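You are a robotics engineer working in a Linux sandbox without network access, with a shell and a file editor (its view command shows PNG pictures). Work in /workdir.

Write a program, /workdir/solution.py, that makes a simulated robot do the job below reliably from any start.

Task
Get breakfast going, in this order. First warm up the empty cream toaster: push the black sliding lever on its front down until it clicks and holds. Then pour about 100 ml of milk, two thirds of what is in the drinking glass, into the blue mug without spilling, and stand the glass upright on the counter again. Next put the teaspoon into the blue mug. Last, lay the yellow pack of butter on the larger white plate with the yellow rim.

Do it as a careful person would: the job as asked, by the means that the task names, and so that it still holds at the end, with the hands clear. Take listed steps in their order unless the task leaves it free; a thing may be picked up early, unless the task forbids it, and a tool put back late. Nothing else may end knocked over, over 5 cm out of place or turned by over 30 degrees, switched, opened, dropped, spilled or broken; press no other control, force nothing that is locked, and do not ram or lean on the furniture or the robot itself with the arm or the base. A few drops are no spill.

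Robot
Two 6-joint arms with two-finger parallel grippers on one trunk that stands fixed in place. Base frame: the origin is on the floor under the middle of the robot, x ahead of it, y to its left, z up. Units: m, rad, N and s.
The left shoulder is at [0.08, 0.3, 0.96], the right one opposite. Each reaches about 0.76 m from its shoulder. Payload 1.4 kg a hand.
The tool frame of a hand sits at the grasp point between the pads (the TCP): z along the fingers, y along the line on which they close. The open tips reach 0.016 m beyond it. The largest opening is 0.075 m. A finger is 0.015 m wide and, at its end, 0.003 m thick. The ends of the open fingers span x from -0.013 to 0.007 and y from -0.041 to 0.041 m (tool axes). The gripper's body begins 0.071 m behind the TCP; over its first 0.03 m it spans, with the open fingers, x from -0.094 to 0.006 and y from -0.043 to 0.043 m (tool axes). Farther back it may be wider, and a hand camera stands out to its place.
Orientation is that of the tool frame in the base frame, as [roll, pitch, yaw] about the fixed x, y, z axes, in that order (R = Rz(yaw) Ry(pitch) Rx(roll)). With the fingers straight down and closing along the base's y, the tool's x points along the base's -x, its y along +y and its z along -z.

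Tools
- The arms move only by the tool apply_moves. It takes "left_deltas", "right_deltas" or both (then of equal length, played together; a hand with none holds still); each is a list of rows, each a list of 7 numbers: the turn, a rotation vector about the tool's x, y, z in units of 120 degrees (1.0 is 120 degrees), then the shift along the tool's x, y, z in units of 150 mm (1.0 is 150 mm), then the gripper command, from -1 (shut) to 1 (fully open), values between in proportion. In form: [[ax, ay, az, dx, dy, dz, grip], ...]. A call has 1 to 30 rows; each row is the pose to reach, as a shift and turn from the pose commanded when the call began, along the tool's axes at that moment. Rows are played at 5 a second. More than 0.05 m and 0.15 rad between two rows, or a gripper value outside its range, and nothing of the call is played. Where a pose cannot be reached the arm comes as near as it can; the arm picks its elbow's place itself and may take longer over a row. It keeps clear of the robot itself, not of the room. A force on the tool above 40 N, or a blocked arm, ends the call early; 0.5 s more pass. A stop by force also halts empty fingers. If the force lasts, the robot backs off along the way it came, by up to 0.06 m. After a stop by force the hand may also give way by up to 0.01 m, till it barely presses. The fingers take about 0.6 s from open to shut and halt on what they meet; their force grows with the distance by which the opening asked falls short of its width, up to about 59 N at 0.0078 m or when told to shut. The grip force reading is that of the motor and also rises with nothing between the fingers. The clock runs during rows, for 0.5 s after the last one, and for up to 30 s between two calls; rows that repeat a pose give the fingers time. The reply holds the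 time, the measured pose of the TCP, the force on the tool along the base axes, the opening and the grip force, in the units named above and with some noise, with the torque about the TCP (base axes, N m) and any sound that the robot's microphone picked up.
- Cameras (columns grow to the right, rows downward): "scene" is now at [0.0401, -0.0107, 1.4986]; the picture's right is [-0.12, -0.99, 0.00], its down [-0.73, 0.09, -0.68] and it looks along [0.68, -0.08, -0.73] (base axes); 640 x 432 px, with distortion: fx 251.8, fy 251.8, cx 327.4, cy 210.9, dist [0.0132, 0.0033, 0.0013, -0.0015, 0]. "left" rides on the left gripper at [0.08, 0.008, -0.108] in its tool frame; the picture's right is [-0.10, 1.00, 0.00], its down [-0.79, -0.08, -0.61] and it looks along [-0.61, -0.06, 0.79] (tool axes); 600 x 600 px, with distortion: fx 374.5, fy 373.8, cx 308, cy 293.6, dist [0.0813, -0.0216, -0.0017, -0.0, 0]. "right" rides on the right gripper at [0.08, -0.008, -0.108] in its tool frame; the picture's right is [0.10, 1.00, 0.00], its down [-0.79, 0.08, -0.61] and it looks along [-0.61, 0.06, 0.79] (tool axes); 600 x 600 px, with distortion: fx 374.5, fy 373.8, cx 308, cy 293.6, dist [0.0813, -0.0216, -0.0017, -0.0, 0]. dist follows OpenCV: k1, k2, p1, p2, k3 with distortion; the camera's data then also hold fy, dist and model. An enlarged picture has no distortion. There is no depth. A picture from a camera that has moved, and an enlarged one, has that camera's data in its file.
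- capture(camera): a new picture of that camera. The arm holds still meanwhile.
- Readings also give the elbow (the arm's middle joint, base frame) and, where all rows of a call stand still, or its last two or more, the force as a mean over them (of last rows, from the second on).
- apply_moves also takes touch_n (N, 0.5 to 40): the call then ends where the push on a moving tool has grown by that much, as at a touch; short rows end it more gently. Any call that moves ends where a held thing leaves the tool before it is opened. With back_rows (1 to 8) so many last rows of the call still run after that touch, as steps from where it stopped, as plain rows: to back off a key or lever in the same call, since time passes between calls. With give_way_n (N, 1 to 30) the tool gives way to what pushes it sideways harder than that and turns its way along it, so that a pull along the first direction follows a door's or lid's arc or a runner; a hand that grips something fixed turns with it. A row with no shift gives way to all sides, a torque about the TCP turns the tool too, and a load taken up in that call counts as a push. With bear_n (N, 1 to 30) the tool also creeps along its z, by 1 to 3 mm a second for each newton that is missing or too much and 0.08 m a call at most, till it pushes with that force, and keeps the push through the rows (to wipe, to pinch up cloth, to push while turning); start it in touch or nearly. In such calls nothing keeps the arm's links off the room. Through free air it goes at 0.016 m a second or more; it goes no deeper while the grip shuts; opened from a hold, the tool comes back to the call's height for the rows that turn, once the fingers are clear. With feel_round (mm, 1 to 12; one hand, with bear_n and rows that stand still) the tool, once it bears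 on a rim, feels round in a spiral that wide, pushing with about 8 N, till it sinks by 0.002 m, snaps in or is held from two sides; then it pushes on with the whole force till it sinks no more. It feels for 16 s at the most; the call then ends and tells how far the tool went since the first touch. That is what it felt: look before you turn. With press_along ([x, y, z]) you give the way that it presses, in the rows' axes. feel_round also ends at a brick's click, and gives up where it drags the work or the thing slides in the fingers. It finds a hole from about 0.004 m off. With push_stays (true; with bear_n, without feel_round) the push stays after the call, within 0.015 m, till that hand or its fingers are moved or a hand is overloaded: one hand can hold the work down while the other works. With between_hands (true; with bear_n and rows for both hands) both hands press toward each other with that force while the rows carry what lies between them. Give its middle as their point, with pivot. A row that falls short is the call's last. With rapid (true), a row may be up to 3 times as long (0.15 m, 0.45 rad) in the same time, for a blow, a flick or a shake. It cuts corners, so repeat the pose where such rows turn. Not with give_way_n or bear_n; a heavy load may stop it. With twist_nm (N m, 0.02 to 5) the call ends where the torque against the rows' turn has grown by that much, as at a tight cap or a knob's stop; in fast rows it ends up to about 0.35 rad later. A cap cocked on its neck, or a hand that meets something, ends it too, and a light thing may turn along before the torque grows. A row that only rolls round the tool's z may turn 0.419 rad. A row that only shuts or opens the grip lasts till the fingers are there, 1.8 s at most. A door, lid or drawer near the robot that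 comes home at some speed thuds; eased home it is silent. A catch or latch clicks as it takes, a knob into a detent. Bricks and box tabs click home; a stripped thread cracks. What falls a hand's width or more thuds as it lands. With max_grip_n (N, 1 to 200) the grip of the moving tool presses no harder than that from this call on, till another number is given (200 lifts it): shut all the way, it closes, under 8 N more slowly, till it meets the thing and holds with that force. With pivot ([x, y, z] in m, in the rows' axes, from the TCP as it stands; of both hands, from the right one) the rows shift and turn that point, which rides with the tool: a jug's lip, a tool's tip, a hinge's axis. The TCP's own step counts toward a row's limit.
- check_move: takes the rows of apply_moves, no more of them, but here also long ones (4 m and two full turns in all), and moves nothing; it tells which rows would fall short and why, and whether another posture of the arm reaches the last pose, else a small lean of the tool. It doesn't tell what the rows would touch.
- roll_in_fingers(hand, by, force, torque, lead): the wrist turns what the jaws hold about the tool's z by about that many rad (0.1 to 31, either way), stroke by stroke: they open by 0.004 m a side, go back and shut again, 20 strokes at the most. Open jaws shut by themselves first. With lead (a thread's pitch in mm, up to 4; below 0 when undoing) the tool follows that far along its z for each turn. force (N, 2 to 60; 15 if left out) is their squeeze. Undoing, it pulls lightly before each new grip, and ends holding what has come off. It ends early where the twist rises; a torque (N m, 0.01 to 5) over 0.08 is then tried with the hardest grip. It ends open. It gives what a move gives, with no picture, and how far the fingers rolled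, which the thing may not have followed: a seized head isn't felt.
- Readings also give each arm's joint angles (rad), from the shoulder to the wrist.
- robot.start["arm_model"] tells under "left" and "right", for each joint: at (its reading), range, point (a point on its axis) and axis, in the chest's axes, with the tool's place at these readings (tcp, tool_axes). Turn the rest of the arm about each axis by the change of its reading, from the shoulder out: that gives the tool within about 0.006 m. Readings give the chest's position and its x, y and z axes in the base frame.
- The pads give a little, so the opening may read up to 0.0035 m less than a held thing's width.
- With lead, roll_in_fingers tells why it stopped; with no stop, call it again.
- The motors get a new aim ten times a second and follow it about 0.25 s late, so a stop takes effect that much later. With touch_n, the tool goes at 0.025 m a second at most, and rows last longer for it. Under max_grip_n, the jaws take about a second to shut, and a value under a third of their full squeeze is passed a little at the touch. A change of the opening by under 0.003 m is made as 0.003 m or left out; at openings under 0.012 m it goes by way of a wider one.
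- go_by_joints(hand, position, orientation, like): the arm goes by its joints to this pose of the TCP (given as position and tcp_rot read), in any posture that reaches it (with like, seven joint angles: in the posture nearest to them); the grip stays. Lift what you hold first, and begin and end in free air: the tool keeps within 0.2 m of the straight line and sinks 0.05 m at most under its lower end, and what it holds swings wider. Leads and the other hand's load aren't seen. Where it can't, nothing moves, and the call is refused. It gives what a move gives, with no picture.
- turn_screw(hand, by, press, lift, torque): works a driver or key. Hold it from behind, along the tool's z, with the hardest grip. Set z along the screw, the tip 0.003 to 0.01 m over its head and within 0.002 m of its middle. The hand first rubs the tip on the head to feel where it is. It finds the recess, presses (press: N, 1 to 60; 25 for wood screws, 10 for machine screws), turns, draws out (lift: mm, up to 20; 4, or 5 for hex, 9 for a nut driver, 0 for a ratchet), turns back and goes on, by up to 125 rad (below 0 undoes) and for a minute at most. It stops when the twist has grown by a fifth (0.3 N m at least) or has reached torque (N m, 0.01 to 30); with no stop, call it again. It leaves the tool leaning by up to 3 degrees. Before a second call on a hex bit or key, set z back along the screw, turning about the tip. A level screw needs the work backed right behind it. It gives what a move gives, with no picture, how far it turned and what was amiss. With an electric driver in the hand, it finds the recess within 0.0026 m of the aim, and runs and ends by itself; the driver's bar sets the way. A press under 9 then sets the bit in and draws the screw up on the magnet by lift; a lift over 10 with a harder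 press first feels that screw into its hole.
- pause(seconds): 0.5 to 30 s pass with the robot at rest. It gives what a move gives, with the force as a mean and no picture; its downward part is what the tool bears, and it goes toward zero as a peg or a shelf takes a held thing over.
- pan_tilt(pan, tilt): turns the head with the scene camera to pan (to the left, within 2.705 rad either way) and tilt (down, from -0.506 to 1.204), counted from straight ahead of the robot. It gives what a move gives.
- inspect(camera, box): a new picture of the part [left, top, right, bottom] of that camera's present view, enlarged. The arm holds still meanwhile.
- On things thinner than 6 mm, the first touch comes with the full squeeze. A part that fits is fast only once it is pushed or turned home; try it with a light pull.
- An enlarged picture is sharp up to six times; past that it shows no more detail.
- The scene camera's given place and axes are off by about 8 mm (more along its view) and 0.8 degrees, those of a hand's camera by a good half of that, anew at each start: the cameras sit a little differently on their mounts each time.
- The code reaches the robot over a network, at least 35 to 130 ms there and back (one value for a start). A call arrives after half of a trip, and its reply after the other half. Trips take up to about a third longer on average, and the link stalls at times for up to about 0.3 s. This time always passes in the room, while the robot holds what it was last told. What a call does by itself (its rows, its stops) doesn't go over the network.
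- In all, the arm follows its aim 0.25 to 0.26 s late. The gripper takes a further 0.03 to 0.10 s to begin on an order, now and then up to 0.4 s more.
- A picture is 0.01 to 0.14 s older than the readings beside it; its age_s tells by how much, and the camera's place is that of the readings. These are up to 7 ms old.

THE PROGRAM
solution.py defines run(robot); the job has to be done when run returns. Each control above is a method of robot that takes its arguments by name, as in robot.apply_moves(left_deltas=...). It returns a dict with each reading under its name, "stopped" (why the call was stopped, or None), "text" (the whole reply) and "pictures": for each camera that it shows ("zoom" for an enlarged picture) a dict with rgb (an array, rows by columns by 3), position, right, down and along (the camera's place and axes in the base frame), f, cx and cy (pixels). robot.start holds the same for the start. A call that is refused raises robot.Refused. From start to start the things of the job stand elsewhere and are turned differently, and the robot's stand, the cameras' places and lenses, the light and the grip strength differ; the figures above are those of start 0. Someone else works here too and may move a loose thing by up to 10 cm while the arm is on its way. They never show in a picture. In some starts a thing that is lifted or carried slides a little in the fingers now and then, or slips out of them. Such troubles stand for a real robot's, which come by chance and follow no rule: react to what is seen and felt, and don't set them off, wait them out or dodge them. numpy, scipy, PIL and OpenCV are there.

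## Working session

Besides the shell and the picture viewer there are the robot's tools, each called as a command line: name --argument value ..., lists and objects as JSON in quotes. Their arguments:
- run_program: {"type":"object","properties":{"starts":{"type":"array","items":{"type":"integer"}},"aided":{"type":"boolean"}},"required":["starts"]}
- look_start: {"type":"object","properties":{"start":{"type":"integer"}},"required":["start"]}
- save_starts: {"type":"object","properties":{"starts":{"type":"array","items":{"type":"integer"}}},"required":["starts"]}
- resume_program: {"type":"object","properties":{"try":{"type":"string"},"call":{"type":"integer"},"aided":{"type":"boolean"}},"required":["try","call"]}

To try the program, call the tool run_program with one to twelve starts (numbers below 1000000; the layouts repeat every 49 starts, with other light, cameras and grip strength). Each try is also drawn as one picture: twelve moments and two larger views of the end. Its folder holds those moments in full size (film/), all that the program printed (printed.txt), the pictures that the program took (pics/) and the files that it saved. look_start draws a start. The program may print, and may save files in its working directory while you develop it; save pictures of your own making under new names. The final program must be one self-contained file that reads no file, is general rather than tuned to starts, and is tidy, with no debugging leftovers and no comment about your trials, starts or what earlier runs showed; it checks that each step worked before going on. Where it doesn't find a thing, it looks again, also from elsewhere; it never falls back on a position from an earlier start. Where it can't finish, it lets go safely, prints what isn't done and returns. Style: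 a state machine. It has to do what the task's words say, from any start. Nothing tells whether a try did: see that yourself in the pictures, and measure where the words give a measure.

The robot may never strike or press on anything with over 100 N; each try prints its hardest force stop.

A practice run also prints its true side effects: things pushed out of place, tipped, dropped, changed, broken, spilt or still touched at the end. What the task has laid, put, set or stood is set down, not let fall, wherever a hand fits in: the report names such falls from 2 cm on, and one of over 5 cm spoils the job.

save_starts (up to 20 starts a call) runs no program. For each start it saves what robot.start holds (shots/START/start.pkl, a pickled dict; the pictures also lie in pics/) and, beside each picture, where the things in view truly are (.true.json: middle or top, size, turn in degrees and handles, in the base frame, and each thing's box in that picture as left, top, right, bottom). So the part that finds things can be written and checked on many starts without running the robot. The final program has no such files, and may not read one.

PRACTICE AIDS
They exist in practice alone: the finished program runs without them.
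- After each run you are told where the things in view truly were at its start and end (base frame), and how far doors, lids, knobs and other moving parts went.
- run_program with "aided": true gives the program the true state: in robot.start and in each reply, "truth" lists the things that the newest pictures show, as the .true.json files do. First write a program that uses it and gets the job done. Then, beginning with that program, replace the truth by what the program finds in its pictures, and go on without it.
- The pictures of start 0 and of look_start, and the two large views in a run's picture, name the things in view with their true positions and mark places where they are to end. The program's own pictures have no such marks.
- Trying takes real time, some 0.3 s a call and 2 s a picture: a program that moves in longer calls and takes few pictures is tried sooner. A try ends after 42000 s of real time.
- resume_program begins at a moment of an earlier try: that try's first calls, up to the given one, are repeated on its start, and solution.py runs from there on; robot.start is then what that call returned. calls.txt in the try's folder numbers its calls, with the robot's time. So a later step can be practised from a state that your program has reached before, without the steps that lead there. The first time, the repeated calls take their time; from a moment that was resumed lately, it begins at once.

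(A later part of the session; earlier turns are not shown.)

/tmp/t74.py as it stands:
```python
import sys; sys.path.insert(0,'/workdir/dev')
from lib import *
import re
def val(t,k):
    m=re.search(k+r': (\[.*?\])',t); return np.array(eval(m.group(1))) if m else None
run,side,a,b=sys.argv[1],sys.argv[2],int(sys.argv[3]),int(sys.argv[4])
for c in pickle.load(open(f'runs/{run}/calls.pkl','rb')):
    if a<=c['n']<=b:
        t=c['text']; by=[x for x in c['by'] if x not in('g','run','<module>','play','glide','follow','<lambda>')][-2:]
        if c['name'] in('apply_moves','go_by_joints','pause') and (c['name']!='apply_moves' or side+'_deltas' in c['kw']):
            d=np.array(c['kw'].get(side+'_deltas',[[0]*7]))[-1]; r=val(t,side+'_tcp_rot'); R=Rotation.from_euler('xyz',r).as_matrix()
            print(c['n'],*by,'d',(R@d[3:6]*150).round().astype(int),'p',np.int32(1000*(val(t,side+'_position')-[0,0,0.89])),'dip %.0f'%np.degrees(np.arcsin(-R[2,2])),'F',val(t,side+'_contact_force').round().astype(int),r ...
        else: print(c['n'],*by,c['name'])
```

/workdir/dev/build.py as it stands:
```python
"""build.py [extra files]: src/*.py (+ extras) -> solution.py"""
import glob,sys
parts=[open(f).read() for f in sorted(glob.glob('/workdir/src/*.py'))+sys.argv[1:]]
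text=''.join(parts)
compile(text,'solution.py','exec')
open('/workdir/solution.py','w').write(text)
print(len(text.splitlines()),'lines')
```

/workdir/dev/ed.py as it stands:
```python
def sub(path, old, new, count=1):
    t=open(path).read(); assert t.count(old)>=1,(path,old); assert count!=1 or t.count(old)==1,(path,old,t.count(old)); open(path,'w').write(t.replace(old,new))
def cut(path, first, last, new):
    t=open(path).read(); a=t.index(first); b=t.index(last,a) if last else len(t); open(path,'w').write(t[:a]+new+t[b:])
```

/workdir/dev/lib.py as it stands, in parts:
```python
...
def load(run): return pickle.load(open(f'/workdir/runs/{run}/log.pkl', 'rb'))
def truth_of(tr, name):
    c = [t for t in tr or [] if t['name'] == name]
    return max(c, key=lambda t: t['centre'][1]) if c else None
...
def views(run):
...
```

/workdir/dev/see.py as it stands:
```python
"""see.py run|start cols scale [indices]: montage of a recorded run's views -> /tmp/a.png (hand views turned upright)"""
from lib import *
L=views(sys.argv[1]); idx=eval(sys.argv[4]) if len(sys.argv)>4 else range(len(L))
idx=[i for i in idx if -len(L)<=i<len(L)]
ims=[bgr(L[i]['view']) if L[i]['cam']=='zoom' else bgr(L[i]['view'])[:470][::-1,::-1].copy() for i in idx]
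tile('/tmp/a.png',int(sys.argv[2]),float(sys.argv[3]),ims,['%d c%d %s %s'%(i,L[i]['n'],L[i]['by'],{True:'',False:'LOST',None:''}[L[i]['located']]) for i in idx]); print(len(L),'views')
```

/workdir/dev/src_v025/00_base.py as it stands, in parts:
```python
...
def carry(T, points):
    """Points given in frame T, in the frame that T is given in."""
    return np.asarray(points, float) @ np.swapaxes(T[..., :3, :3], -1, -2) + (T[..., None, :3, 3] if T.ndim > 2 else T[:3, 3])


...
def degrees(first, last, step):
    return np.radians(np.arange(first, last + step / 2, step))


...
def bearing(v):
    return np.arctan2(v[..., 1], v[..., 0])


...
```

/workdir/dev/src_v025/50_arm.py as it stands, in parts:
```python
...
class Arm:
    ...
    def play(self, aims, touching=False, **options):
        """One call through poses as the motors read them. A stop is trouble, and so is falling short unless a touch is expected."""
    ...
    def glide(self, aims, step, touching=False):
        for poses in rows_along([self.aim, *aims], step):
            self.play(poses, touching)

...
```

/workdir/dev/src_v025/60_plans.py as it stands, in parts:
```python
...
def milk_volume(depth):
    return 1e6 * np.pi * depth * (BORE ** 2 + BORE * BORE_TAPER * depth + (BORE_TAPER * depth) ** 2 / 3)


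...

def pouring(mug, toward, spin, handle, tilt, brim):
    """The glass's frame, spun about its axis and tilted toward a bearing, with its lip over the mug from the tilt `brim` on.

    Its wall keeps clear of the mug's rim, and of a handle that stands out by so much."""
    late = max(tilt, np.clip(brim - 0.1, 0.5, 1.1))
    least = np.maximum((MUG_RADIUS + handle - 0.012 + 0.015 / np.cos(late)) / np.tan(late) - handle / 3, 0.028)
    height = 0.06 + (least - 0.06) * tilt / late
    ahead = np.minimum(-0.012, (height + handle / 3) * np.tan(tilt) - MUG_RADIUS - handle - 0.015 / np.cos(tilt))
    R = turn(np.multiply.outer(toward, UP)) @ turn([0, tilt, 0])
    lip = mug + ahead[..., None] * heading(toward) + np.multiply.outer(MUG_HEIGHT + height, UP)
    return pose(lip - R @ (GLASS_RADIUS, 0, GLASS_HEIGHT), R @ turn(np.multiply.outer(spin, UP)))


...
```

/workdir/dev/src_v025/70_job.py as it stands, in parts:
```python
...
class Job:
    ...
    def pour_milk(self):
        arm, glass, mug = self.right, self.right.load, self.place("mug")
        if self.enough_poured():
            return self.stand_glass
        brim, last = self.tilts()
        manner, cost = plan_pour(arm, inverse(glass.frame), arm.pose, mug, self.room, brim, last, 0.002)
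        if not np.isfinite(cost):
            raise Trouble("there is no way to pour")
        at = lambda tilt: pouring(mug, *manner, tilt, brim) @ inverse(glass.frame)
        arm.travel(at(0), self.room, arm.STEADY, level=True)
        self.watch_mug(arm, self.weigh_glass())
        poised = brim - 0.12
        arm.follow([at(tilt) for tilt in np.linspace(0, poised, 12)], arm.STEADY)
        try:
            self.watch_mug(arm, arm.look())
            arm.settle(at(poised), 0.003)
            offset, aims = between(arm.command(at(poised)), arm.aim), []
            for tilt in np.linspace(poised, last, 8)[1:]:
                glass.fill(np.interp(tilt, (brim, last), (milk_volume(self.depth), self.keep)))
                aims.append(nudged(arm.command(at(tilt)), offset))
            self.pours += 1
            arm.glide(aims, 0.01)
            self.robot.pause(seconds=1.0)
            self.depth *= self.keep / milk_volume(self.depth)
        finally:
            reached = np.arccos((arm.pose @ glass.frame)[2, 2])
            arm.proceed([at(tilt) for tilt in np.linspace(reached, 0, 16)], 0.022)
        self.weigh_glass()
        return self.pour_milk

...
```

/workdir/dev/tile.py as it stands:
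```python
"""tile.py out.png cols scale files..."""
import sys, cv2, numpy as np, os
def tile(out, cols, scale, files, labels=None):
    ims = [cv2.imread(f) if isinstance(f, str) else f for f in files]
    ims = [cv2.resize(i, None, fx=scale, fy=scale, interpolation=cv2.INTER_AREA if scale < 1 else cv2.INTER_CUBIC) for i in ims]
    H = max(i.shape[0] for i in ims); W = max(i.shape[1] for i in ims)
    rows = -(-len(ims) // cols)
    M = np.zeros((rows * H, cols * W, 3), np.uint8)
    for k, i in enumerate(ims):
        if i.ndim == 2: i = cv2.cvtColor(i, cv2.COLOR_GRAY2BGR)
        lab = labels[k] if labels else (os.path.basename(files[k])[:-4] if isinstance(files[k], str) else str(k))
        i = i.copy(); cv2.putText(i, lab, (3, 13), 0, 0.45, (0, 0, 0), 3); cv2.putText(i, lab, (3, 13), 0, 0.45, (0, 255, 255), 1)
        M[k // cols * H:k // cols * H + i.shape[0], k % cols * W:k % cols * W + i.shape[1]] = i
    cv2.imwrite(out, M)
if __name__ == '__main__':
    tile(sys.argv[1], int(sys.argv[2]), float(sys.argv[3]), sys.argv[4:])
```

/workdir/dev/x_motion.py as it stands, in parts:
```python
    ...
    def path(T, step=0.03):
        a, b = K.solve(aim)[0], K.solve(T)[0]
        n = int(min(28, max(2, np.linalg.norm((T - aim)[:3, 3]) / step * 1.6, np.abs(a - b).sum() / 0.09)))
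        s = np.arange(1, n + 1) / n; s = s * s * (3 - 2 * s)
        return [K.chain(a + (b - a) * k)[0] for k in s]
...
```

resume_program --try "025_start20" --call 66 --aided true

```text
start 20: the program ran to its end; ended at 126 s after 47 calls; force stops 0; side effects: water glass is still touched; picture: runs/026_start20/film.png
truly, at the start (base frame, m): toaster lever middle [0.761, 0.198, 1.016], slid to -0.0 (shut 0.0, open 0.076); drinking glass middle [0.595, -0.201, 0.945], turned -91.0 degrees; enamel mug middle [0.501, -0.318, 0.93], turned 149.0 degrees; teaspoon middle [0.514, 0.175, 0.897], turned -158.0 degrees; butter pack middle [0.561, 0.295, 0.91], turned -8.0 degrees; plate middle [0.58, -0.02, 0.899], turned 0.0 degrees; toaster browning dial middle [0.655, 0.157, 0.928], turned to 100.0 degrees (shut 0.0, open 250.0); cutlery drawer middle [0.681, 0.108, 0.724], slid to 0.0 (shut 0.0, open 0.359); mint tea box middle [0.664, -0.288, 0.727], turned -88.0 degrees; enamel mug middle [0.543, -0.624, 0.93], turned 160.0 degrees; ginger tea box middle [0.665, -0.432, 0.727], turned -88.0 degrees; toaster middle [0.792, 0.201, 0.985], turned -84.0 degrees; kettle switch middle [0.707, -0.163, 0.928], turned to 0.0 degrees (shut 0.0, open 14.0); tea drawer middle [0.681, -0.435, 0.724], slid to 0.0 (shut 0.0, open 0.359)
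truly, at the end (base frame, m): toaster lever middle [0.761, 0.198, 0.941], slid to 0.0754 (shut 0.0, open 0.076); drinking glass middle [0.518, -0.204, 0.987], turned -140.0 degrees; enamel mug middle [0.501, -0.318, 0.93], turned 149.0 degrees; teaspoon middle [0.514, 0.175, 0.897], turned -158.0 degrees; butter pack middle [0.561, 0.295, 0.91], turned -8.0 degrees; plate middle [0.58, -0.02, 0.899], turned 0.0 degrees; kettle switch middle [0.707, -0.163, 0.928], turned to 0.0 degrees (shut 0.0, open 14.0); kettle middle [0.807, -0.163, 1.004], turned -104.0 degrees; kettle base middle [0.814, -0.133, 0.901], turned -104.0 degrees; kettle lid middle [0.814, -0.136, 1.105], turned to -0.0 degrees (shut 0.0, open 82.0); coffee jug middle [0.742, -0.497, 0.996], turned 176.0 degrees; toaster browning dial middle [0.655, 0.157, 0.928], turned to 100.0 degrees (shut 0.0, open 250.0); tea drawer middle [0.681, -0.435, 0.724], slid to 0.0 (shut 0.0, open 0.359); coffee machine switch middle [0.681, -0.551, 0.908], turned to -7.0 degrees (shut -7.0, open 7.0); enamel mug middle [0.543, -0.624, 0.93], turned 160.0 degrees; cutlery drawer middle [0.681, 0.108, 0.724], slid to 0.0 (shut 0.0, open 0.359)
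truly, parts that move: toaster lever slides from 0 (shut) to 76 (open) mm: -0 at the start, -0 to 75.7 on the way, 75.4 at the end; toaster browning dial turns from 0 (shut) to 250 (open) degrees: 100 at the start, 100 to 100 on the way, 100 at the end; cutlery drawer slides from 0 (shut) to 359 (open) mm: 0 at the start, 0 to 0 on the way, 0 at the end; kettle switch turns from 0 (shut) to 14 (open) degrees: 0 at the start, 0 to 0 on the way, 0 at the end; tea drawer slides from 0 (shut) to 359 (open) mm: 0 at the start, 0 to 0 on the way, 0 at the end; kettle lid turns from 0 (shut) to 82 (open) degrees: -0 at the start, -0 to -0 on the way, -0 at the end; coffee machine switch turns from -7 (shut) to 7 (open) degrees: -7 at the start, -7 to -7 on the way, -7 at the end; coffee machine lid turns from 0 (shut) to 100 (open) degrees: -0 at the start, -0 to -0 on the way, -0 at the end
67 [ 0.521 -0.252  1.014] 0.0675 
67 [ 0.521 -0.251  1.007] 0.0675 
67 [ 0.521 -0.251  1.007] 0.0675 
67 [ 0.523 -0.251  1.017] 0.0675 
67 [ 0.523 -0.251  1.018] 0.0675 
69 [ 0.522 -0.252  1.004] 0.0675 
69 [ 0.52  -0.249  1.013] 0.0675 
69 [ 0.517 -0.227  1.006] 0.0675 
69 [ 0.519 -0.215  0.993] 0.0675 
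69 [ 0.524 -0.209  0.984] 0.0675 
69 [ 0.524 -0.208  0.984] 0.0675
```

```bash
cd /workdir; python3 dev/build.py dev/x_rec.py; python3 - <<'E'
import sys; sys.path.insert(0,'/workdir/dev')
from lib import *
L=load('026_start20')
for e in L:
    t=truth_of((e['truth'] or [])+(e['ztruth'] or []),'drinking glass'); print(e['n'],t and (t['centre'],t['tilt']),end='; ')
ims=[cv2.resize(e['zoom']['rgb'][:,:,::-1],(426,290),interpolation=cv2.INTER_AREA) for e in L[:8]+L[-1:]]
cv2.imwrite('/tmp/a.png',np.vstack([np.hstack(ims[i:i+3]) for i in range(0,9,3)]))
E
```

```text
2134 lines
0 ([0.517, -0.251, 1.024], 48); 67 ([0.518, -0.254, 1.025], 54); 67 ([0.518, -0.254, 1.017], 60); 67 ([0.518, -0.255, 1.017], 66); 67 ([0.518, -0.255, 1.027], 73); 67 ([0.518, -0.256, 1.027], 73); 69 ([0.519, -0.257, 1.014], 63); 69 ([0.519, -0.252, 1.023], 47); 69 ([0.516, -0.225, 1.016], 31); 69 ([0.517, -0.212, 1.0], 16); 69 ([0.518, -0.205, 0.988], 3); 69 ([0.518, -0.204, 0.987], 2); 
```

View /tmp/a.png

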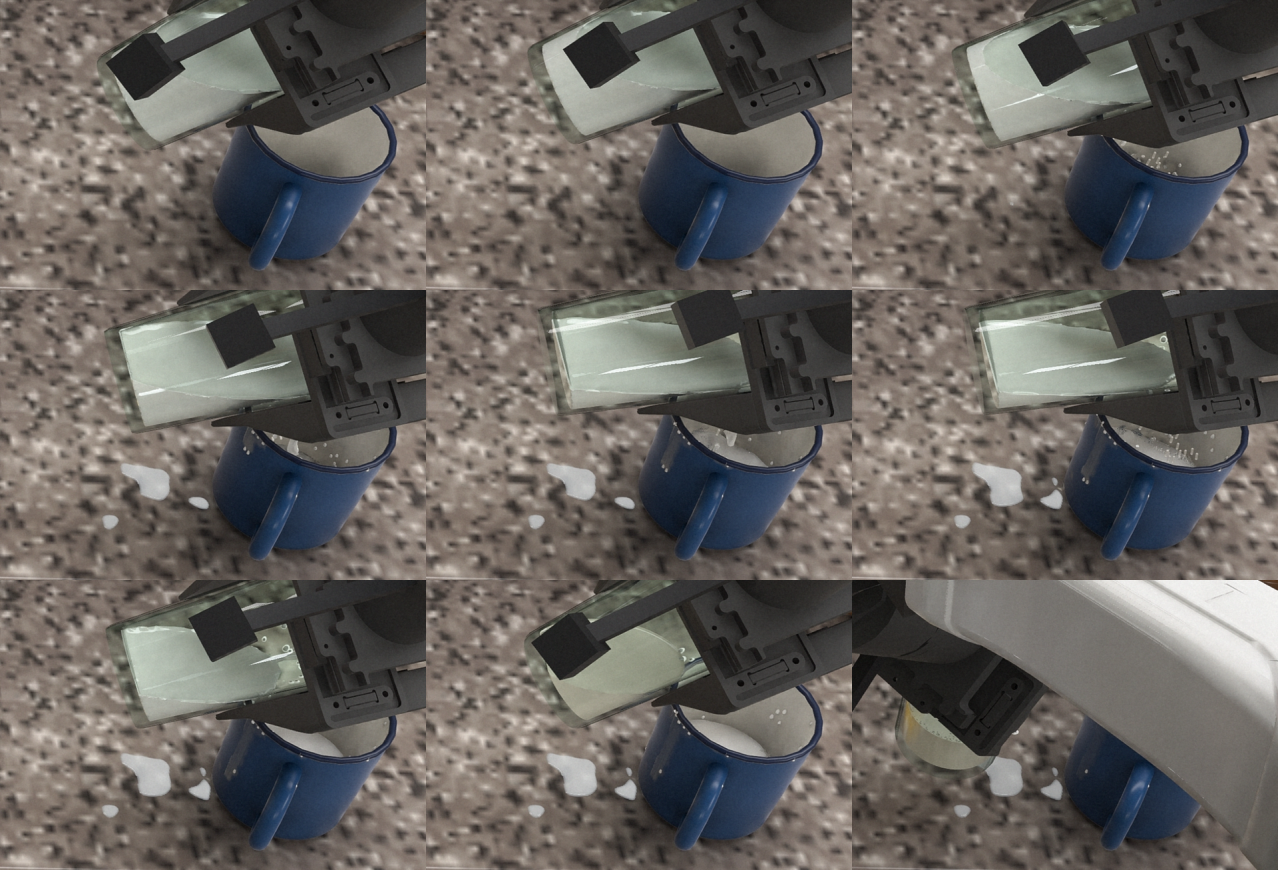

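```bash
cd /workdir
cat > dev/pourx.py <<'E'
"""pourx.py RUN CALL rows hold [shift_y shift_z]: pour of that call in so many rows"""
import sys, pickle, numpy as np
run,n,count,hold=sys.argv[1],int(sys.argv[2]),int(sys.argv[3]),float(sys.argv[4]); sh=eval(sys.argv[5]) if len(sys.argv)>5 else [0,0,0]; mug=eval(sys.argv[6]) if len(sys.argv)>6 else [0.505,-0.27,0.96]
C={c['n']:c for c in pickle.load(open(f'/workdir/runs/{run}/calls.pkl','rb'))}
rows=np.array([[0]*6+[-1]]+C[n]['kw']['right_deltas']); a=np.linalg.norm(rows[:,:3],axis=1)
new=[[float(np.interp(s*a[-1],a,rows[:,k])) for k in range(7)] for s in np.arange(1,count+1)/count]
open('/workdir/solution.py','w').write(f'''
import pickle, numpy as np
from scipy.spatial.transform import Rotation as Ro
def run(robot):
    s=robot.capture(camera="scene")["pictures"]["scene"]; log=[]
    x=np.array({mug})-s["position"]; u=s["cx"]+s["f"]*(x@s["right"])/(x@s["along"]); v=s["cy"]+s["f"]*(x@s["down"])/(x@s["along"])
    shot=lambda: log.append(robot.inspect(camera="scene",box=[int(u-53),int(v-36),int(u+53),int(v+36)])["pictures"]["zoom"]["rgb"])
    if any({sh}):
        d=Ro.from_euler("xyz",robot.start["right_tcp_rot"]).as_matrix().T@np.array({sh})/0.15
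        robot.apply_moves(right_deltas=[[0,0,0,*map(float,d*k/4),-1] for k in (1,2,3,4,4)])
    r=robot.apply_moves(right_deltas={new+new[-1:]!r}); shot(); robot.pause(seconds={hold}); shot()
    robot.apply_moves(right_deltas={C[n+2]['kw']['right_deltas']!r}); shot()
    log.append(robot.capture(camera="right")["pictures"]["right"]["rgb"]); pickle.dump(log,open("log.pkl","wb"))
''')
E
python3 dev/pourx.py 025_start20 67 6 1.5
```

```text
(no output)
```

resume_program --try "025_start20" --call 66

```text
start 20: the program ran to its end; ended at 119 s after 8 calls; force stops 0; side effects: water glass is still touched; picture: runs/027_start20/film.png
truly, at the start (base frame, m): toaster lever middle [0.761, 0.198, 1.016], slid to -0.0 (shut 0.0, open 0.076); drinking glass middle [0.595, -0.201, 0.945], turned -91.0 degrees; enamel mug middle [0.501, -0.318, 0.93], turned 149.0 degrees; teaspoon middle [0.514, 0.175, 0.897], turned -158.0 degrees; butter pack middle [0.561, 0.295, 0.91], turned -8.0 degrees; plate middle [0.58, -0.02, 0.899], turned 0.0 degrees; toaster browning dial middle [0.655, 0.157, 0.928], turned to 100.0 degrees (shut 0.0, open 250.0); cutlery drawer middle [0.681, 0.108, 0.724], slid to 0.0 (shut 0.0, open 0.359); mint tea box middle [0.664, -0.288, 0.727], turned -88.0 degrees; enamel mug middle [0.543, -0.624, 0.93], turned 160.0 degrees; ginger tea box middle [0.665, -0.432, 0.727], turned -88.0 degrees; toaster middle [0.792, 0.201, 0.985], turned -84.0 degrees; kettle switch middle [0.707, -0.163, 0.928], turned to 0.0 degrees (shut 0.0, open 14.0); tea drawer middle [0.681, -0.435, 0.724], slid to 0.0 (shut 0.0, open 0.359)
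truly, at the end (base frame, m): toaster lever middle [0.761, 0.198, 0.941], slid to 0.0754 (shut 0.0, open 0.076); drinking glass middle [0.519, -0.206, 0.988], turned -141.0 degrees; enamel mug middle [0.501, -0.318, 0.93], turned 149.0 degrees; teaspoon middle [0.514, 0.175, 0.897], turned -158.0 degrees; butter pack middle [0.561, 0.295, 0.91], turned -8.0 degrees; plate middle [0.58, -0.02, 0.899], turned 0.0 degrees; kettle switch middle [0.707, -0.163, 0.928], turned to 0.0 degrees (shut 0.0, open 14.0); kettle middle [0.807, -0.163, 1.004], turned -104.0 degrees; kettle base middle [0.814, -0.133, 0.901], turned -104.0 degrees; kettle lid middle [0.814, -0.136, 1.105], turned to -0.0 degrees (shut 0.0, open 82.0); coffee jug middle [0.742, -0.497, 0.996], turned 176.0 degrees; tea drawer middle [0.681, -0.435, 0.724], slid to 0.0 (shut 0.0, open 0.359); toaster browning dial middle [0.655, 0.157, 0.928], turned to 100.0 degrees (shut 0.0, open 250.0); coffee machine switch middle [0.681, -0.551, 0.908], turned to -7.0 degrees (shut -7.0, open 7.0); enamel mug middle [0.543, -0.624, 0.93], turned 160.0 degrees; cutlery drawer middle [0.681, 0.108, 0.724], slid to 0.0 (shut 0.0, open 0.359)
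truly, parts that move: toaster lever slides from 0 (shut) to 76 (open) mm: -0 at the start, -0 to 75.4 on the way, 75.4 at the end; toaster browning dial turns from 0 (shut) to 250 (open) degrees: 100 at the start, 100 to 100 on the way, 100 at the end; cutlery drawer slides from 0 (shut) to 359 (open) mm: 0 at the start, 0 to 0 on the way, 0 at the end; kettle switch turns from 0 (shut) to 14 (open) degrees: 0 at the start, 0 to 0 on the way, 0 at the end; tea drawer slides from 0 (shut) to 359 (open) mm: 0 at the start, 0 to 0 on the way, 0 at the end; kettle lid turns from 0 (shut) to 82 (open) degrees: -0 at the start, -0 to -0 on the way, -0 at the end; coffee machine switch turns from -7 (shut) to 7 (open) degrees: -7 at the start, -7 to -7 on the way, -7 at the end; coffee machine lid turns from 0 (shut) to 100 (open) degrees: -0 at the start, -0 to -0 on the way, -0 at the end
```

```bash
cd /workdir; cat > /tmp/t92.py <<'E'
import sys; sys.path.insert(0,'/workdir/dev')
from lib import *
rows=[]
for r in sys.argv[1:]:
    L=load(r); rows.append(np.hstack([cv2.resize(x[:,:,::-1],(352,240),interpolation=cv2.INTER_AREA) for x in L[:3]]+[cv2.resize(L[3][:,:,::-1],(240,240),interpolation=cv2.INTER_AREA)]))
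cv2.imwrite('/tmp/a.png',np.vstack(rows))
E
python3 /tmp/t92.py 027_start20
```

```text
(no output)
```

View /tmp/a.png

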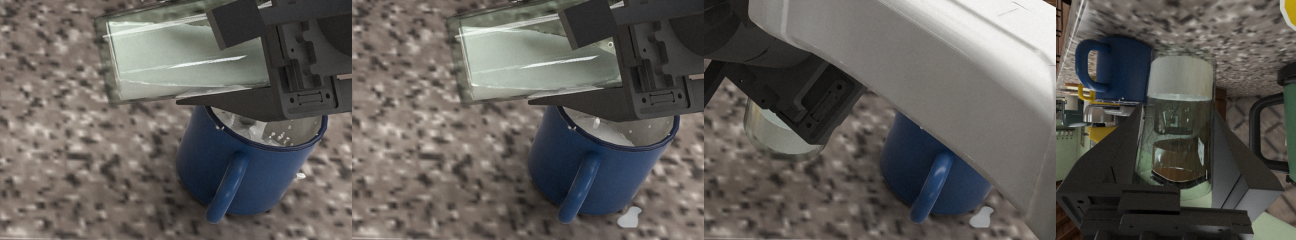

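```bash
cd /workdir; python3 - <<'E'
import sys; sys.path.insert(0,'/workdir/dev')
from ed import *
sub('/workdir/dev/pourx.py',"int(sys.argv[3]),","eval(sys.argv[3]),")
sub('/workdir/dev/pourx.py',"np.arange(1,count+1)/count]","(np.arange(1,count+1)/count if isinstance(count,int) else count)]; print(a[-1]*np.radians(120))")
E
python3 dev/pourx.py 025_start20 67 "[0.2,0.4,0.6,0.68,0.76,0.84,0.92,1]" 1.5
```

```text
0.5011467829180685
```

resume_program --try "025_start20" --call 66

```text
start 20: the program ran to its end; ended at 119 s after 8 calls; force stops 0; side effects: water glass is still touched; picture: runs/028_start20/film.png
truly, at the start (base frame, m): toaster lever middle [0.761, 0.198, 1.016], slid to -0.0 (shut 0.0, open 0.076); drinking glass middle [0.595, -0.201, 0.945], turned -91.0 degrees; enamel mug middle [0.501, -0.318, 0.93], turned 149.0 degrees; teaspoon middle [0.514, 0.175, 0.897], turned -158.0 degrees; butter pack middle [0.561, 0.295, 0.91], turned -8.0 degrees; plate middle [0.58, -0.02, 0.899], turned 0.0 degrees; toaster browning dial middle [0.655, 0.157, 0.928], turned to 100.0 degrees (shut 0.0, open 250.0); cutlery drawer middle [0.681, 0.108, 0.724], slid to 0.0 (shut 0.0, open 0.359); mint tea box middle [0.664, -0.288, 0.727], turned -88.0 degrees; enamel mug middle [0.543, -0.624, 0.93], turned 160.0 degrees; ginger tea box middle [0.665, -0.432, 0.727], turned -88.0 degrees; toaster middle [0.792, 0.201, 0.985], turned -84.0 degrees; kettle switch middle [0.707, -0.163, 0.928], turned to 0.0 degrees (shut 0.0, open 14.0); tea drawer middle [0.681, -0.435, 0.724], slid to 0.0 (shut 0.0, open 0.359)
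truly, at the end (base frame, m): toaster lever middle [0.761, 0.198, 0.941], slid to 0.0754 (shut 0.0, open 0.076); drinking glass middle [0.518, -0.205, 0.989], turned -141.0 degrees; enamel mug middle [0.501, -0.318, 0.93], turned 149.0 degrees; teaspoon middle [0.514, 0.175, 0.897], turned -158.0 degrees; butter pack middle [0.561, 0.295, 0.91], turned -8.0 degrees; plate middle [0.58, -0.02, 0.899], turned 0.0 degrees; kettle switch middle [0.707, -0.163, 0.928], turned to 0.0 degrees (shut 0.0, open 14.0); kettle middle [0.807, -0.163, 1.004], turned -104.0 degrees; kettle base middle [0.814, -0.133, 0.901], turned -104.0 degrees; kettle lid middle [0.814, -0.136, 1.105], turned to -0.0 degrees (shut 0.0, open 82.0); coffee jug middle [0.742, -0.497, 0.996], turned 176.0 degrees; toaster browning dial middle [0.655, 0.157, 0.928], turned to 100.0 degrees (shut 0.0, open 250.0); tea drawer middle [0.681, -0.435, 0.724], slid to 0.0 (shut 0.0, open 0.359); coffee machine switch middle [0.681, -0.551, 0.908], turned to -7.0 degrees (shut -7.0, open 7.0); enamel mug middle [0.543, -0.624, 0.93], turned 160.0 degrees; cutlery drawer middle [0.681, 0.108, 0.724], slid to 0.0 (shut 0.0, open 0.359)
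truly, parts that move: toaster lever slides from 0 (shut) to 76 (open) mm: -0 at the start, -0 to 75.4 on the way, 75.4 at the end; toaster browning dial turns from 0 (shut) to 250 (open) degrees: 100 at the start, 100 to 100 on the way, 100 at the end; cutlery drawer slides from 0 (shut) to 359 (open) mm: 0 at the start, 0 to 0 on the way, 0 at the end; kettle switch turns from 0 (shut) to 14 (open) degrees: 0 at the start, 0 to 0 on the way, 0 at the end; tea drawer slides from 0 (shut) to 359 (open) mm: 0 at the start, 0 to 0 on the way, 0 at the end; kettle lid turns from 0 (shut) to 82 (open) degrees: -0 at the start, -0 to -0 on the way, -0 at the end; coffee machine switch turns from -7 (shut) to 7 (open) degrees: -7 at the start, -7 to -7 on the way, -7 at the end; coffee machine lid turns from 0 (shut) to 100 (open) degrees: -0 at the start, -0 to -0 on the way, -0 at the end
```

```bash
cd /workdir; python3 /tmp/t92.py 028_start20
```

```text
(no output)
```

View /tmp/a.png

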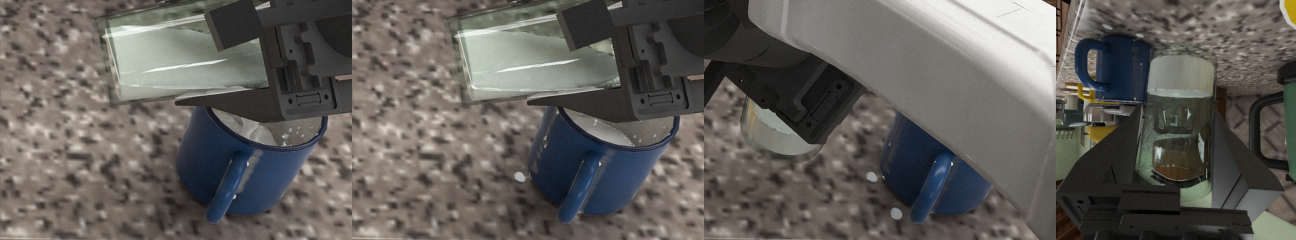

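```bash
cd /workdir; python3 - <<'E'
import sys; sys.path.insert(0,'/workdir/dev')
from ed import *
J='/workdir/src/70_job.py'
sub(J,"for tilt in np.linspace(poised, last, 8)[1:]:","for tilt in tipping(poised, last):")
sub(J,"""            arm.glide(aims, 0.01)
            self.robot.pause(seconds=1.0)""","""            arm.play(aims)
            self.robot.pause(seconds=1.5)""")
sub('/workdir/src/60_plans.py','def pouring(','''def tipping(first, last):
    """The tilts for the rows of a pour: briskly at first, since a thin stream clings to the glass."""
    return np.interp(np.arange(1, 10), (0, 3, 8), (first, first + min(0.6 * (last - first), 0.33), last))


def pouring(''')
from lib import *
L=views('025_start36')
for i,e in enumerate(L):
    if e['n']>85 and e['cam']!='zoom' and e['n']<330:
        t=truth_of(e['truth'],'teaspoon'); sp=e.get('spots',[(0,0,None)])[0][2]
        held=e['load'] is not None and carry(e['pose']@e['load'],(0,0,0.007))
        print(i,e['n'],e['cam'],e['by'],'' if e['located'] else 'LOST','true',t and (t['centre'],t['yaw'],t['tilt']),'est',None if sp is None else (sp[:2,3].round(3),round(np.degrees(bearing(sp[:3,0])))),'held',held is not False and held.round(3))
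E
```

```text
30 90 left approach  true ([0.567, 0.252, 0.897], 101.0, 0) est (array([0.563, 0.247]), 102) held False
31 92 left approach  true ([0.567, 0.252, 0.897], 101.0, 0) est (array([0.563, 0.247]), 101) held False
32 96 left approach  true ([0.567, 0.252, 0.897], 101.0, 0) est None held False
33 99 left hold  true ([0.566, 0.253, 0.897], 111.0, 3) est None held False
39 113 left approach  true ([0.525, 0.079, 0.908], -22.0, 18) est (array([0.513, 0.077]), -22) held False
40 115 left approach  true ([0.525, 0.079, 0.908], -22.0, 18) est (array([0.512, 0.077]), -22) held False
41 118 left approach  true ([0.525, 0.079, 0.908], -22.0, 18) est None held False
42 121 left hold  true ([0.525, 0.078, 0.908], -19.0, 21) est None held False
43 125 left pass_spoon  true ([0.565, -0.001, 0.976], 12.0, 72) est None held [ 0.557 -0.012  0.982]
44 127 right pass_spoon  true ([0.564, -0.001, 0.976], 12.0, 72) est None held False
45 132 right pass_spoon  true ([0.564, -0.001, 0.976], 12.0, 72) est None held False
46 140 left lower  true ([0.526, 0.082, 0.921], -12.0, 89) est None held [0.513 0.079 0.916]
66 170 left seek  true ([0.529, 0.084, 0.908], -4.0, 20) est (array([0.516, 0.079]), -1) held False
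67 174 left approach  true ([0.529, 0.084, 0.908], -4.0, 20) est (array([0.516, 0.08 ]), -4) held False
68 176 left approach  true ([0.529, 0.084, 0.908], -4.0, 20) est (array([0.516, 0.08 ]), -2) held False
69 181 left approach  true ([0.529, 0.084, 0.908], -4.0, 20) est None held False
70 187 left hold  true ([0.529, 0.084, 0.909], 1.0, 28) est None held False
71 191 left pass_spoon  true ([0.562, -0.009, 0.969], -20.0, 63) est None held [ 0.555 -0.009  0.978]
72 193 right pass_spoon  true ([0.562, -0.009, 0.97], -20.0, 63) est None held False
73 198 right pass_spoon  true ([0.563, -0.007, 0.97], -20.0, 63) est None held False
74 208 left lower  true ([0.529, 0.088, 0.911], 8.0, 92) est None held [0.517 0.082 0.914]
81 226 left approach  true ([0.528, 0.093, 0.908], 12.0, 16) est (array([0.517, 0.086]), 13) held False
82 228 left approach  true ([0.528, 0.093, 0.908], 12.0, 16) est (array([0.514, 0.086]), 13) held False
83 234 left approach  true ([0.528, 0.093, 0.908], 12.0, 16) est None held False
84 240 left hold  true ([0.528, 0.092, 0.908], 14.0, 14) est None held False
85 244 left pass_spoon  true ([0.564, -0.001, 0.976], 13.0, 73) est None held [ 0.555 -0.011  0.983]
86 246 right pass_spoon  true ([0.564, -0.001, 0.976], 13.0, 73) est None held False
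87 250 right pass_spoon  true ([0.564, -0.001, 0.976], 13.0, 73) est None held False
88 259 left lower  true ([0.527, 0.097, 0.914], 23.0, 92) est None held [0.514 0.087 0.912]
108 291 left seek  true ([0.529, 0.097, 0.909], 17.0, 35) est None held False
109 295 left seek  true ([0.529, 0.097, 0.909], 17.0, 35) est None held False
110 300 left seek  true ([0.529, 0.097, 0.909], 17.0, 35) est None held False
111 305 left seek  true ([0.529, 0.097, 0.909], 17.0, 35) est None held False
112 309 right seek  true ([0.529, 0.097, 0.909], 17.0, 35) est None held False
113 313 right seek  true ([0.529, 0.097, 0.909], 17.0, 35) est None held False
119 322 left approach  true ([0.529, 0.097, 0.909], 17.0, 35) est (array([0.519, 0.09 ]), 19) held False
120 324 left approach  true ([0.529, 0.097, 0.909], 17.0, 35) est (array([0.517, 0.09 ]), 18) held False
```

```bash
cd /workdir; python3 dev/see.py 025_start36 4 0.53 "[40,42,43,45,70,71,73,46]"; python3 /tmp/t74.py 025_start36 right 122 136 | grep -v "inspect\|capture"; python3 /tmp/t74.py 025_start36 left 99 106 | grep -v "inspect\|capture"
```

```text
151 views
122 take_spoon go apply_moves
123 pass_spoon grip d [0 0 0] p [ 248 -521  110] dip 74 F [ 1 -1  1] 0.0475
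124 pass_spoon travel apply_moves
126 pass_spoon travel d [-284  459   99] p [503 -36 164] dip 51 F [6 3 4] 0.0475
128 enter settle d [-2 -1  7] p [500 -37 169] dip 50 F [ 0 -1 -2] 0.0475
129 enter settle d [ 0 -1  3] p [500 -37 170] dip 50 F [ 1  1 -2] 0.0475
130 enter settle d [ 0 -1  2] p [499 -38 171] dip 50 F [ 1  1 -2] 0.0475
131 enter proceed d [ 29  13 -39] p [524 -28 146] dip 49 F [-4 -2  0] 0.0475
133 enter settle d [  4   2 -10] p [528 -25 135] dip 50 F [-8 -4 -4] 0.0475
134 pass_spoon grip d [0 0 0] p [529 -20 136] dip 49 F [-5 -2  0] 0.0083
135 let_go grip d [0 0 0] p [529 -20 136] dip 49 F [-3  0 -1] 0.0485
136 recover let_go d [-29 -13  38] p [505 -36 165] dip 50 F [5 4 2] 0.0485
100 take_spoon go d [ 2 -1 38] p [564 250  42] dip 64 F [ 2  1 -1] 0.0053
101 pass_spoon grip apply_moves
102 pass_spoon travel d [-151  -77   78] p [529 107 117] dip 21 F [0 0 0] 0.0 stopped in row 11 (lef
103 let_go grip d [0 0 0] p [528 107 117] dip 21 F [0 1 0] 0.0241
104 recover let_go d [-12  45  18] p [517 150 124] dip 22 F [ 0  0 -2] 0.0241
105 park travel d [-198  125  398] p [248 525 108] dip 75 F [3 1 1] 0.0241
106 park rebase d [0 0 0] p [248 525 108] dip 75 F [1 1 0] 0.0241
```

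View /tmp/a.png

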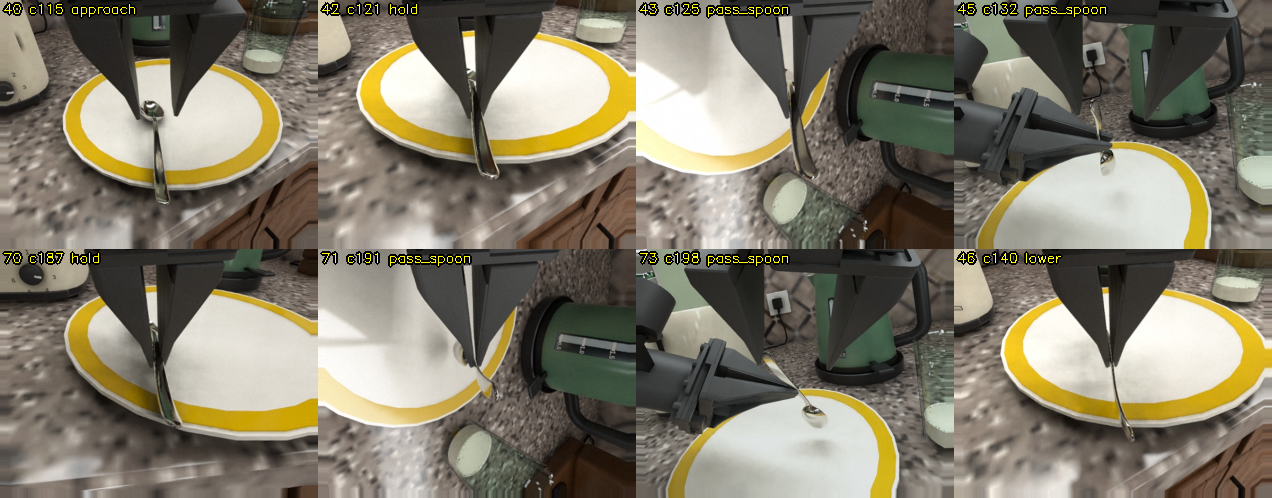

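```bash
cd /workdir; python3 /tmp/t74.py 025_start36 right 195 256 | grep "pass_spoon grip"; python3 /tmp/t74.py 025_start21 right 52 72 | cut -c1-120; cat > /tmp/t93.py <<'E'
import sys; sys.path.insert(0,'/workdir/dev')
from lib import *
for run in sys.argv[1:]:
  L=views(run); print(run)
  for i,e in enumerate(L):
    if 'refit' in e:
        t=truth_of(e['truth'],'drinking glass'); f,_,d,r=e['refit']; c=lambda T:(carry(T,(0,0,0.055))*1000).round()
        print(' ',i,e['n'],'' if e['located'] else 'LOST','true',t and (t['centre'],t['tilt']),'pred',c(f),'%.0f'%np.degrees(np.arccos(f[2,2])),'fit',r and (c(r[0]),round(np.degrees(np.arccos(r[0][2,2]))),round(milk_volume(r[1]))))
E
python3 /tmp/t93.py 025_start21; cat src/21_spoon.py | sed -n 30,79p
```

```text
202 pass_spoon grip d [0 0 0] p [529 -21 129] dip 50 F [4 3 4] 0.0086
242 pass_spoon grip d [0 0 0] p [ 247 -521  111] dip 74 F [2 0 0] 0.0475
253 pass_spoon grip d [0 0 0] p [528 -19 137] dip 49 F [-3 -1  0] 0.0086
52 enter proceed d [ 49   9 -34] p [ 616 -203   48] dip 36 F [-5 -1 -1] 0.0751
53 look picture capture
54 hold grip d [0 0 0] p [ 616 -203   48] dip 36 F [-3  0  0] 0.0673
55 look picture capture
56 look picture capture
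57 take_glass go d [ 8  2 64] p [ 619 -201   82] dip 36 F [-4 -1 -1] 0.0681
58 look picture capture
59 recover travel d [ 1  0 20] p [ 625 -200  120] dip 33 F [-4 -2 -3] 0.0331 stopped in row 5 (righ
60 let_go grip d [0 0 0] p [ 624 -199  120] dip 33 F [-1  0 -1] 0.0751
61 recover let_go d [-42  -7  27] p [ 588 -206  145] dip 33 F [4 0 1] 0.0751
62 park travel d [-378   87  234] p [ 250 -509  107] dip 76 F [ 2 -1  1] 0.0751
63 park rebase d [0 0 0] p [ 249 -508  107] dip 76 F [-3  3 -3] 0.0751
64 glance zoom inspect
65 glance zoom inspect
66 approach travel d [-136  366   -6] p [ 507 -222  150] dip 36 F [-1 -1  0] 0.0751
67 look picture capture
68 approach go d [ 48  10 -66] p [ 555 -212   85] dip 36 F [-3 -1  1] 0.0751
69 look picture capture
70 enter settle d [ 1  1 -2] p [ 557 -211   82] dip 36 F [-3 -2  0] 0.0751
71 enter settle d [0 1 0] p [ 557 -210   82] dip 36 F [-2 -2  1] 0.0751
72 enter proceed d [ 49   9 -34] p [ 605 -201   46] dip 37 F [-5 -1  0] 0.0751
025_start21
  17 56  true ([0.613, -0.201, 0.945], 0) pred [ 609. -208.  945.] 0 fit (array([ 608., -208.,  945.]), 0, 152)
  18 58  true ([0.609, -0.201, 0.945], 0) pred [ 611. -206.  979.] 1 fit (array([ 603., -208.,  946.]), 1, 152)
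  25 76  true ([0.603, -0.202, 0.945], 0) pred [ 599. -209.  945.] 0 fit (array([ 598., -209.,  945.]), 0, 151)
  26 78  true ([0.601, -0.202, 0.964], 2) pred [ 595. -209.  965.] 2 fit (array([ 595., -209.,  965.]), 2, 151)
  27 80  true ([0.586, -0.315, 0.973], 2) pred [ 580. -321.  974.] 1 fit (array([ 580., -321.,  974.]), 1, 151)
  29 86  true ([0.587, -0.323, 0.972], 3) pred [ 581. -329.  973.] 2 fit (array([ 582., -329.,  972.]), 2, 54)
  30 88  true ([0.601, -0.206, 0.971], 1) pred [ 596. -212.  971.] 0 fit (array([ 596., -212.,  970.]), 1, 53)
def spoon_match(view, cues, frame, outlines=(spoon_outline(), spoon_outline(0.007))):
    """How much the handle and the bowl stand out from what is round them."""
    def level(lines, share):
        ends = view.project(carry(frame, lines))
        sharp, cosine, sine, free = sample(cues, ends.mean(1)).T
        twice = 2 * bearing(ends[:, 1] - ends[:, 0])
        return (sharp + share * (cosine * np.cos(twice) + sine * np.sin(twice))).sum() / max(free.sum(), 0.6 * len(lines)) / 2

    return np.array([level(on, 1.0) - level(off, 0.5) for on, off in zip(*outlines)])


def fit_spoon(view, seeds, lift):
    """The frame that shows a lying spoon best, of those near the seeds, and how clearly it shows its handle and its bowl."""
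    sizes = (max(0.0015 / view.pixel_size(on_counter(seeds[0])), 1.5), 0.8)
    cues, found = [blur(steel(view), size) for size in sizes], []
    for x in seeds:
        for image, step in zip(cues, (0.003, 0.001)):
            x = simplex(lambda x: -np.sort(spoon_match(view, image, lying(x, lift))) @ (0.7, 0.3), x, (step, step, 15 * step)).x
        found.append((lying(x, lift), spoon_match(view, cues[-1], lying(x, lift))))
    return max(found, key=lambda fit: np.sort(fit[1]) @ (0.8, 0.2))


def search_spoon(view, near, reach, lift):
    """The frame within reach of a point that is most like a lying spoon, and its likeness."""
    grid, rim = Grid(np.array(near[:2]) - reach - 0.1, np.array(near[:2]) + reach + 0.1, 0.002), 50
    layer = grid.draw(view, blur(sharpness(view) * np.float32(view.free), 0.002 / view.pixel_size(near)), lift + 0.008)[0]
    size, (handle, bowl) = np.array(grid.shape) - 2 * rim, spoon_outline(-0.003)
    parts = np.array_split(handle[1:30:2, 0] * (1, 0, 1), 3) + np.array_split(bowl[::2, 0], 4)
    around, seeds = np.concatenate(spoon_outline(0.011))[::3, 0], []
    for yaw in degrees(0, 355, 5):
        def mean_at(points):
            seen = view.drop(view.project(carry(lying([*near[:2], yaw], lift), points)), lift + 0.008) - near
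            return np.mean([layer[i:i + size[0], j:j + size[1]] for i, j in np.int32(np.round(seen[:, :2] / grid.cell).clip(-rim, rim)) + rim], 0)

        values = np.array([mean_at(part) for part in parts])
        score = values.mean(0) + values.min(0) - 2 * mean_at(around)
        seeds.append((score.max(), *grid.place(np.array(np.unravel_index(score.argmax(), score.shape)) + rim)[:2], yaw))
    return fit_spoon(view, [seed[1:] for seed in sorted(seeds, reverse=True)[:8]], lift)


def find_spoon(view, near, reach, plate, counter_map, last):
    """The spoon's frame, or None. On plain stone or on the plate less likeness will do, and at its last frame a faint one."""
    frame, likeness = search_spoon(view, near, reach, ground(near, plate))
    if abs(ground(frame[:3, 3], plate) - ground(near, plate)) > 0.003:
        frame, likeness = fit_spoon(view, [[*frame[:2, 3], bearing(frame[:3, 0])]], ground(frame[:3, 3], plate))
    points = carry(frame, spoon_balls()[:, :3])
    on_stone = counter_map.under(counter_map.inland, points).min() > 0.004 and counter_map.bare(points).mean() > 0.75
    plain = (on_stone or ground(points, plate).min() > 0) and likeness.min() > 0.3 and likeness.mean() > 0.4
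    known = last is not None and moved(last, frame) < 0.012 and likeness.mean() > 0.25
    return frame if plain or known or likeness.min() > 0.45 else None
```

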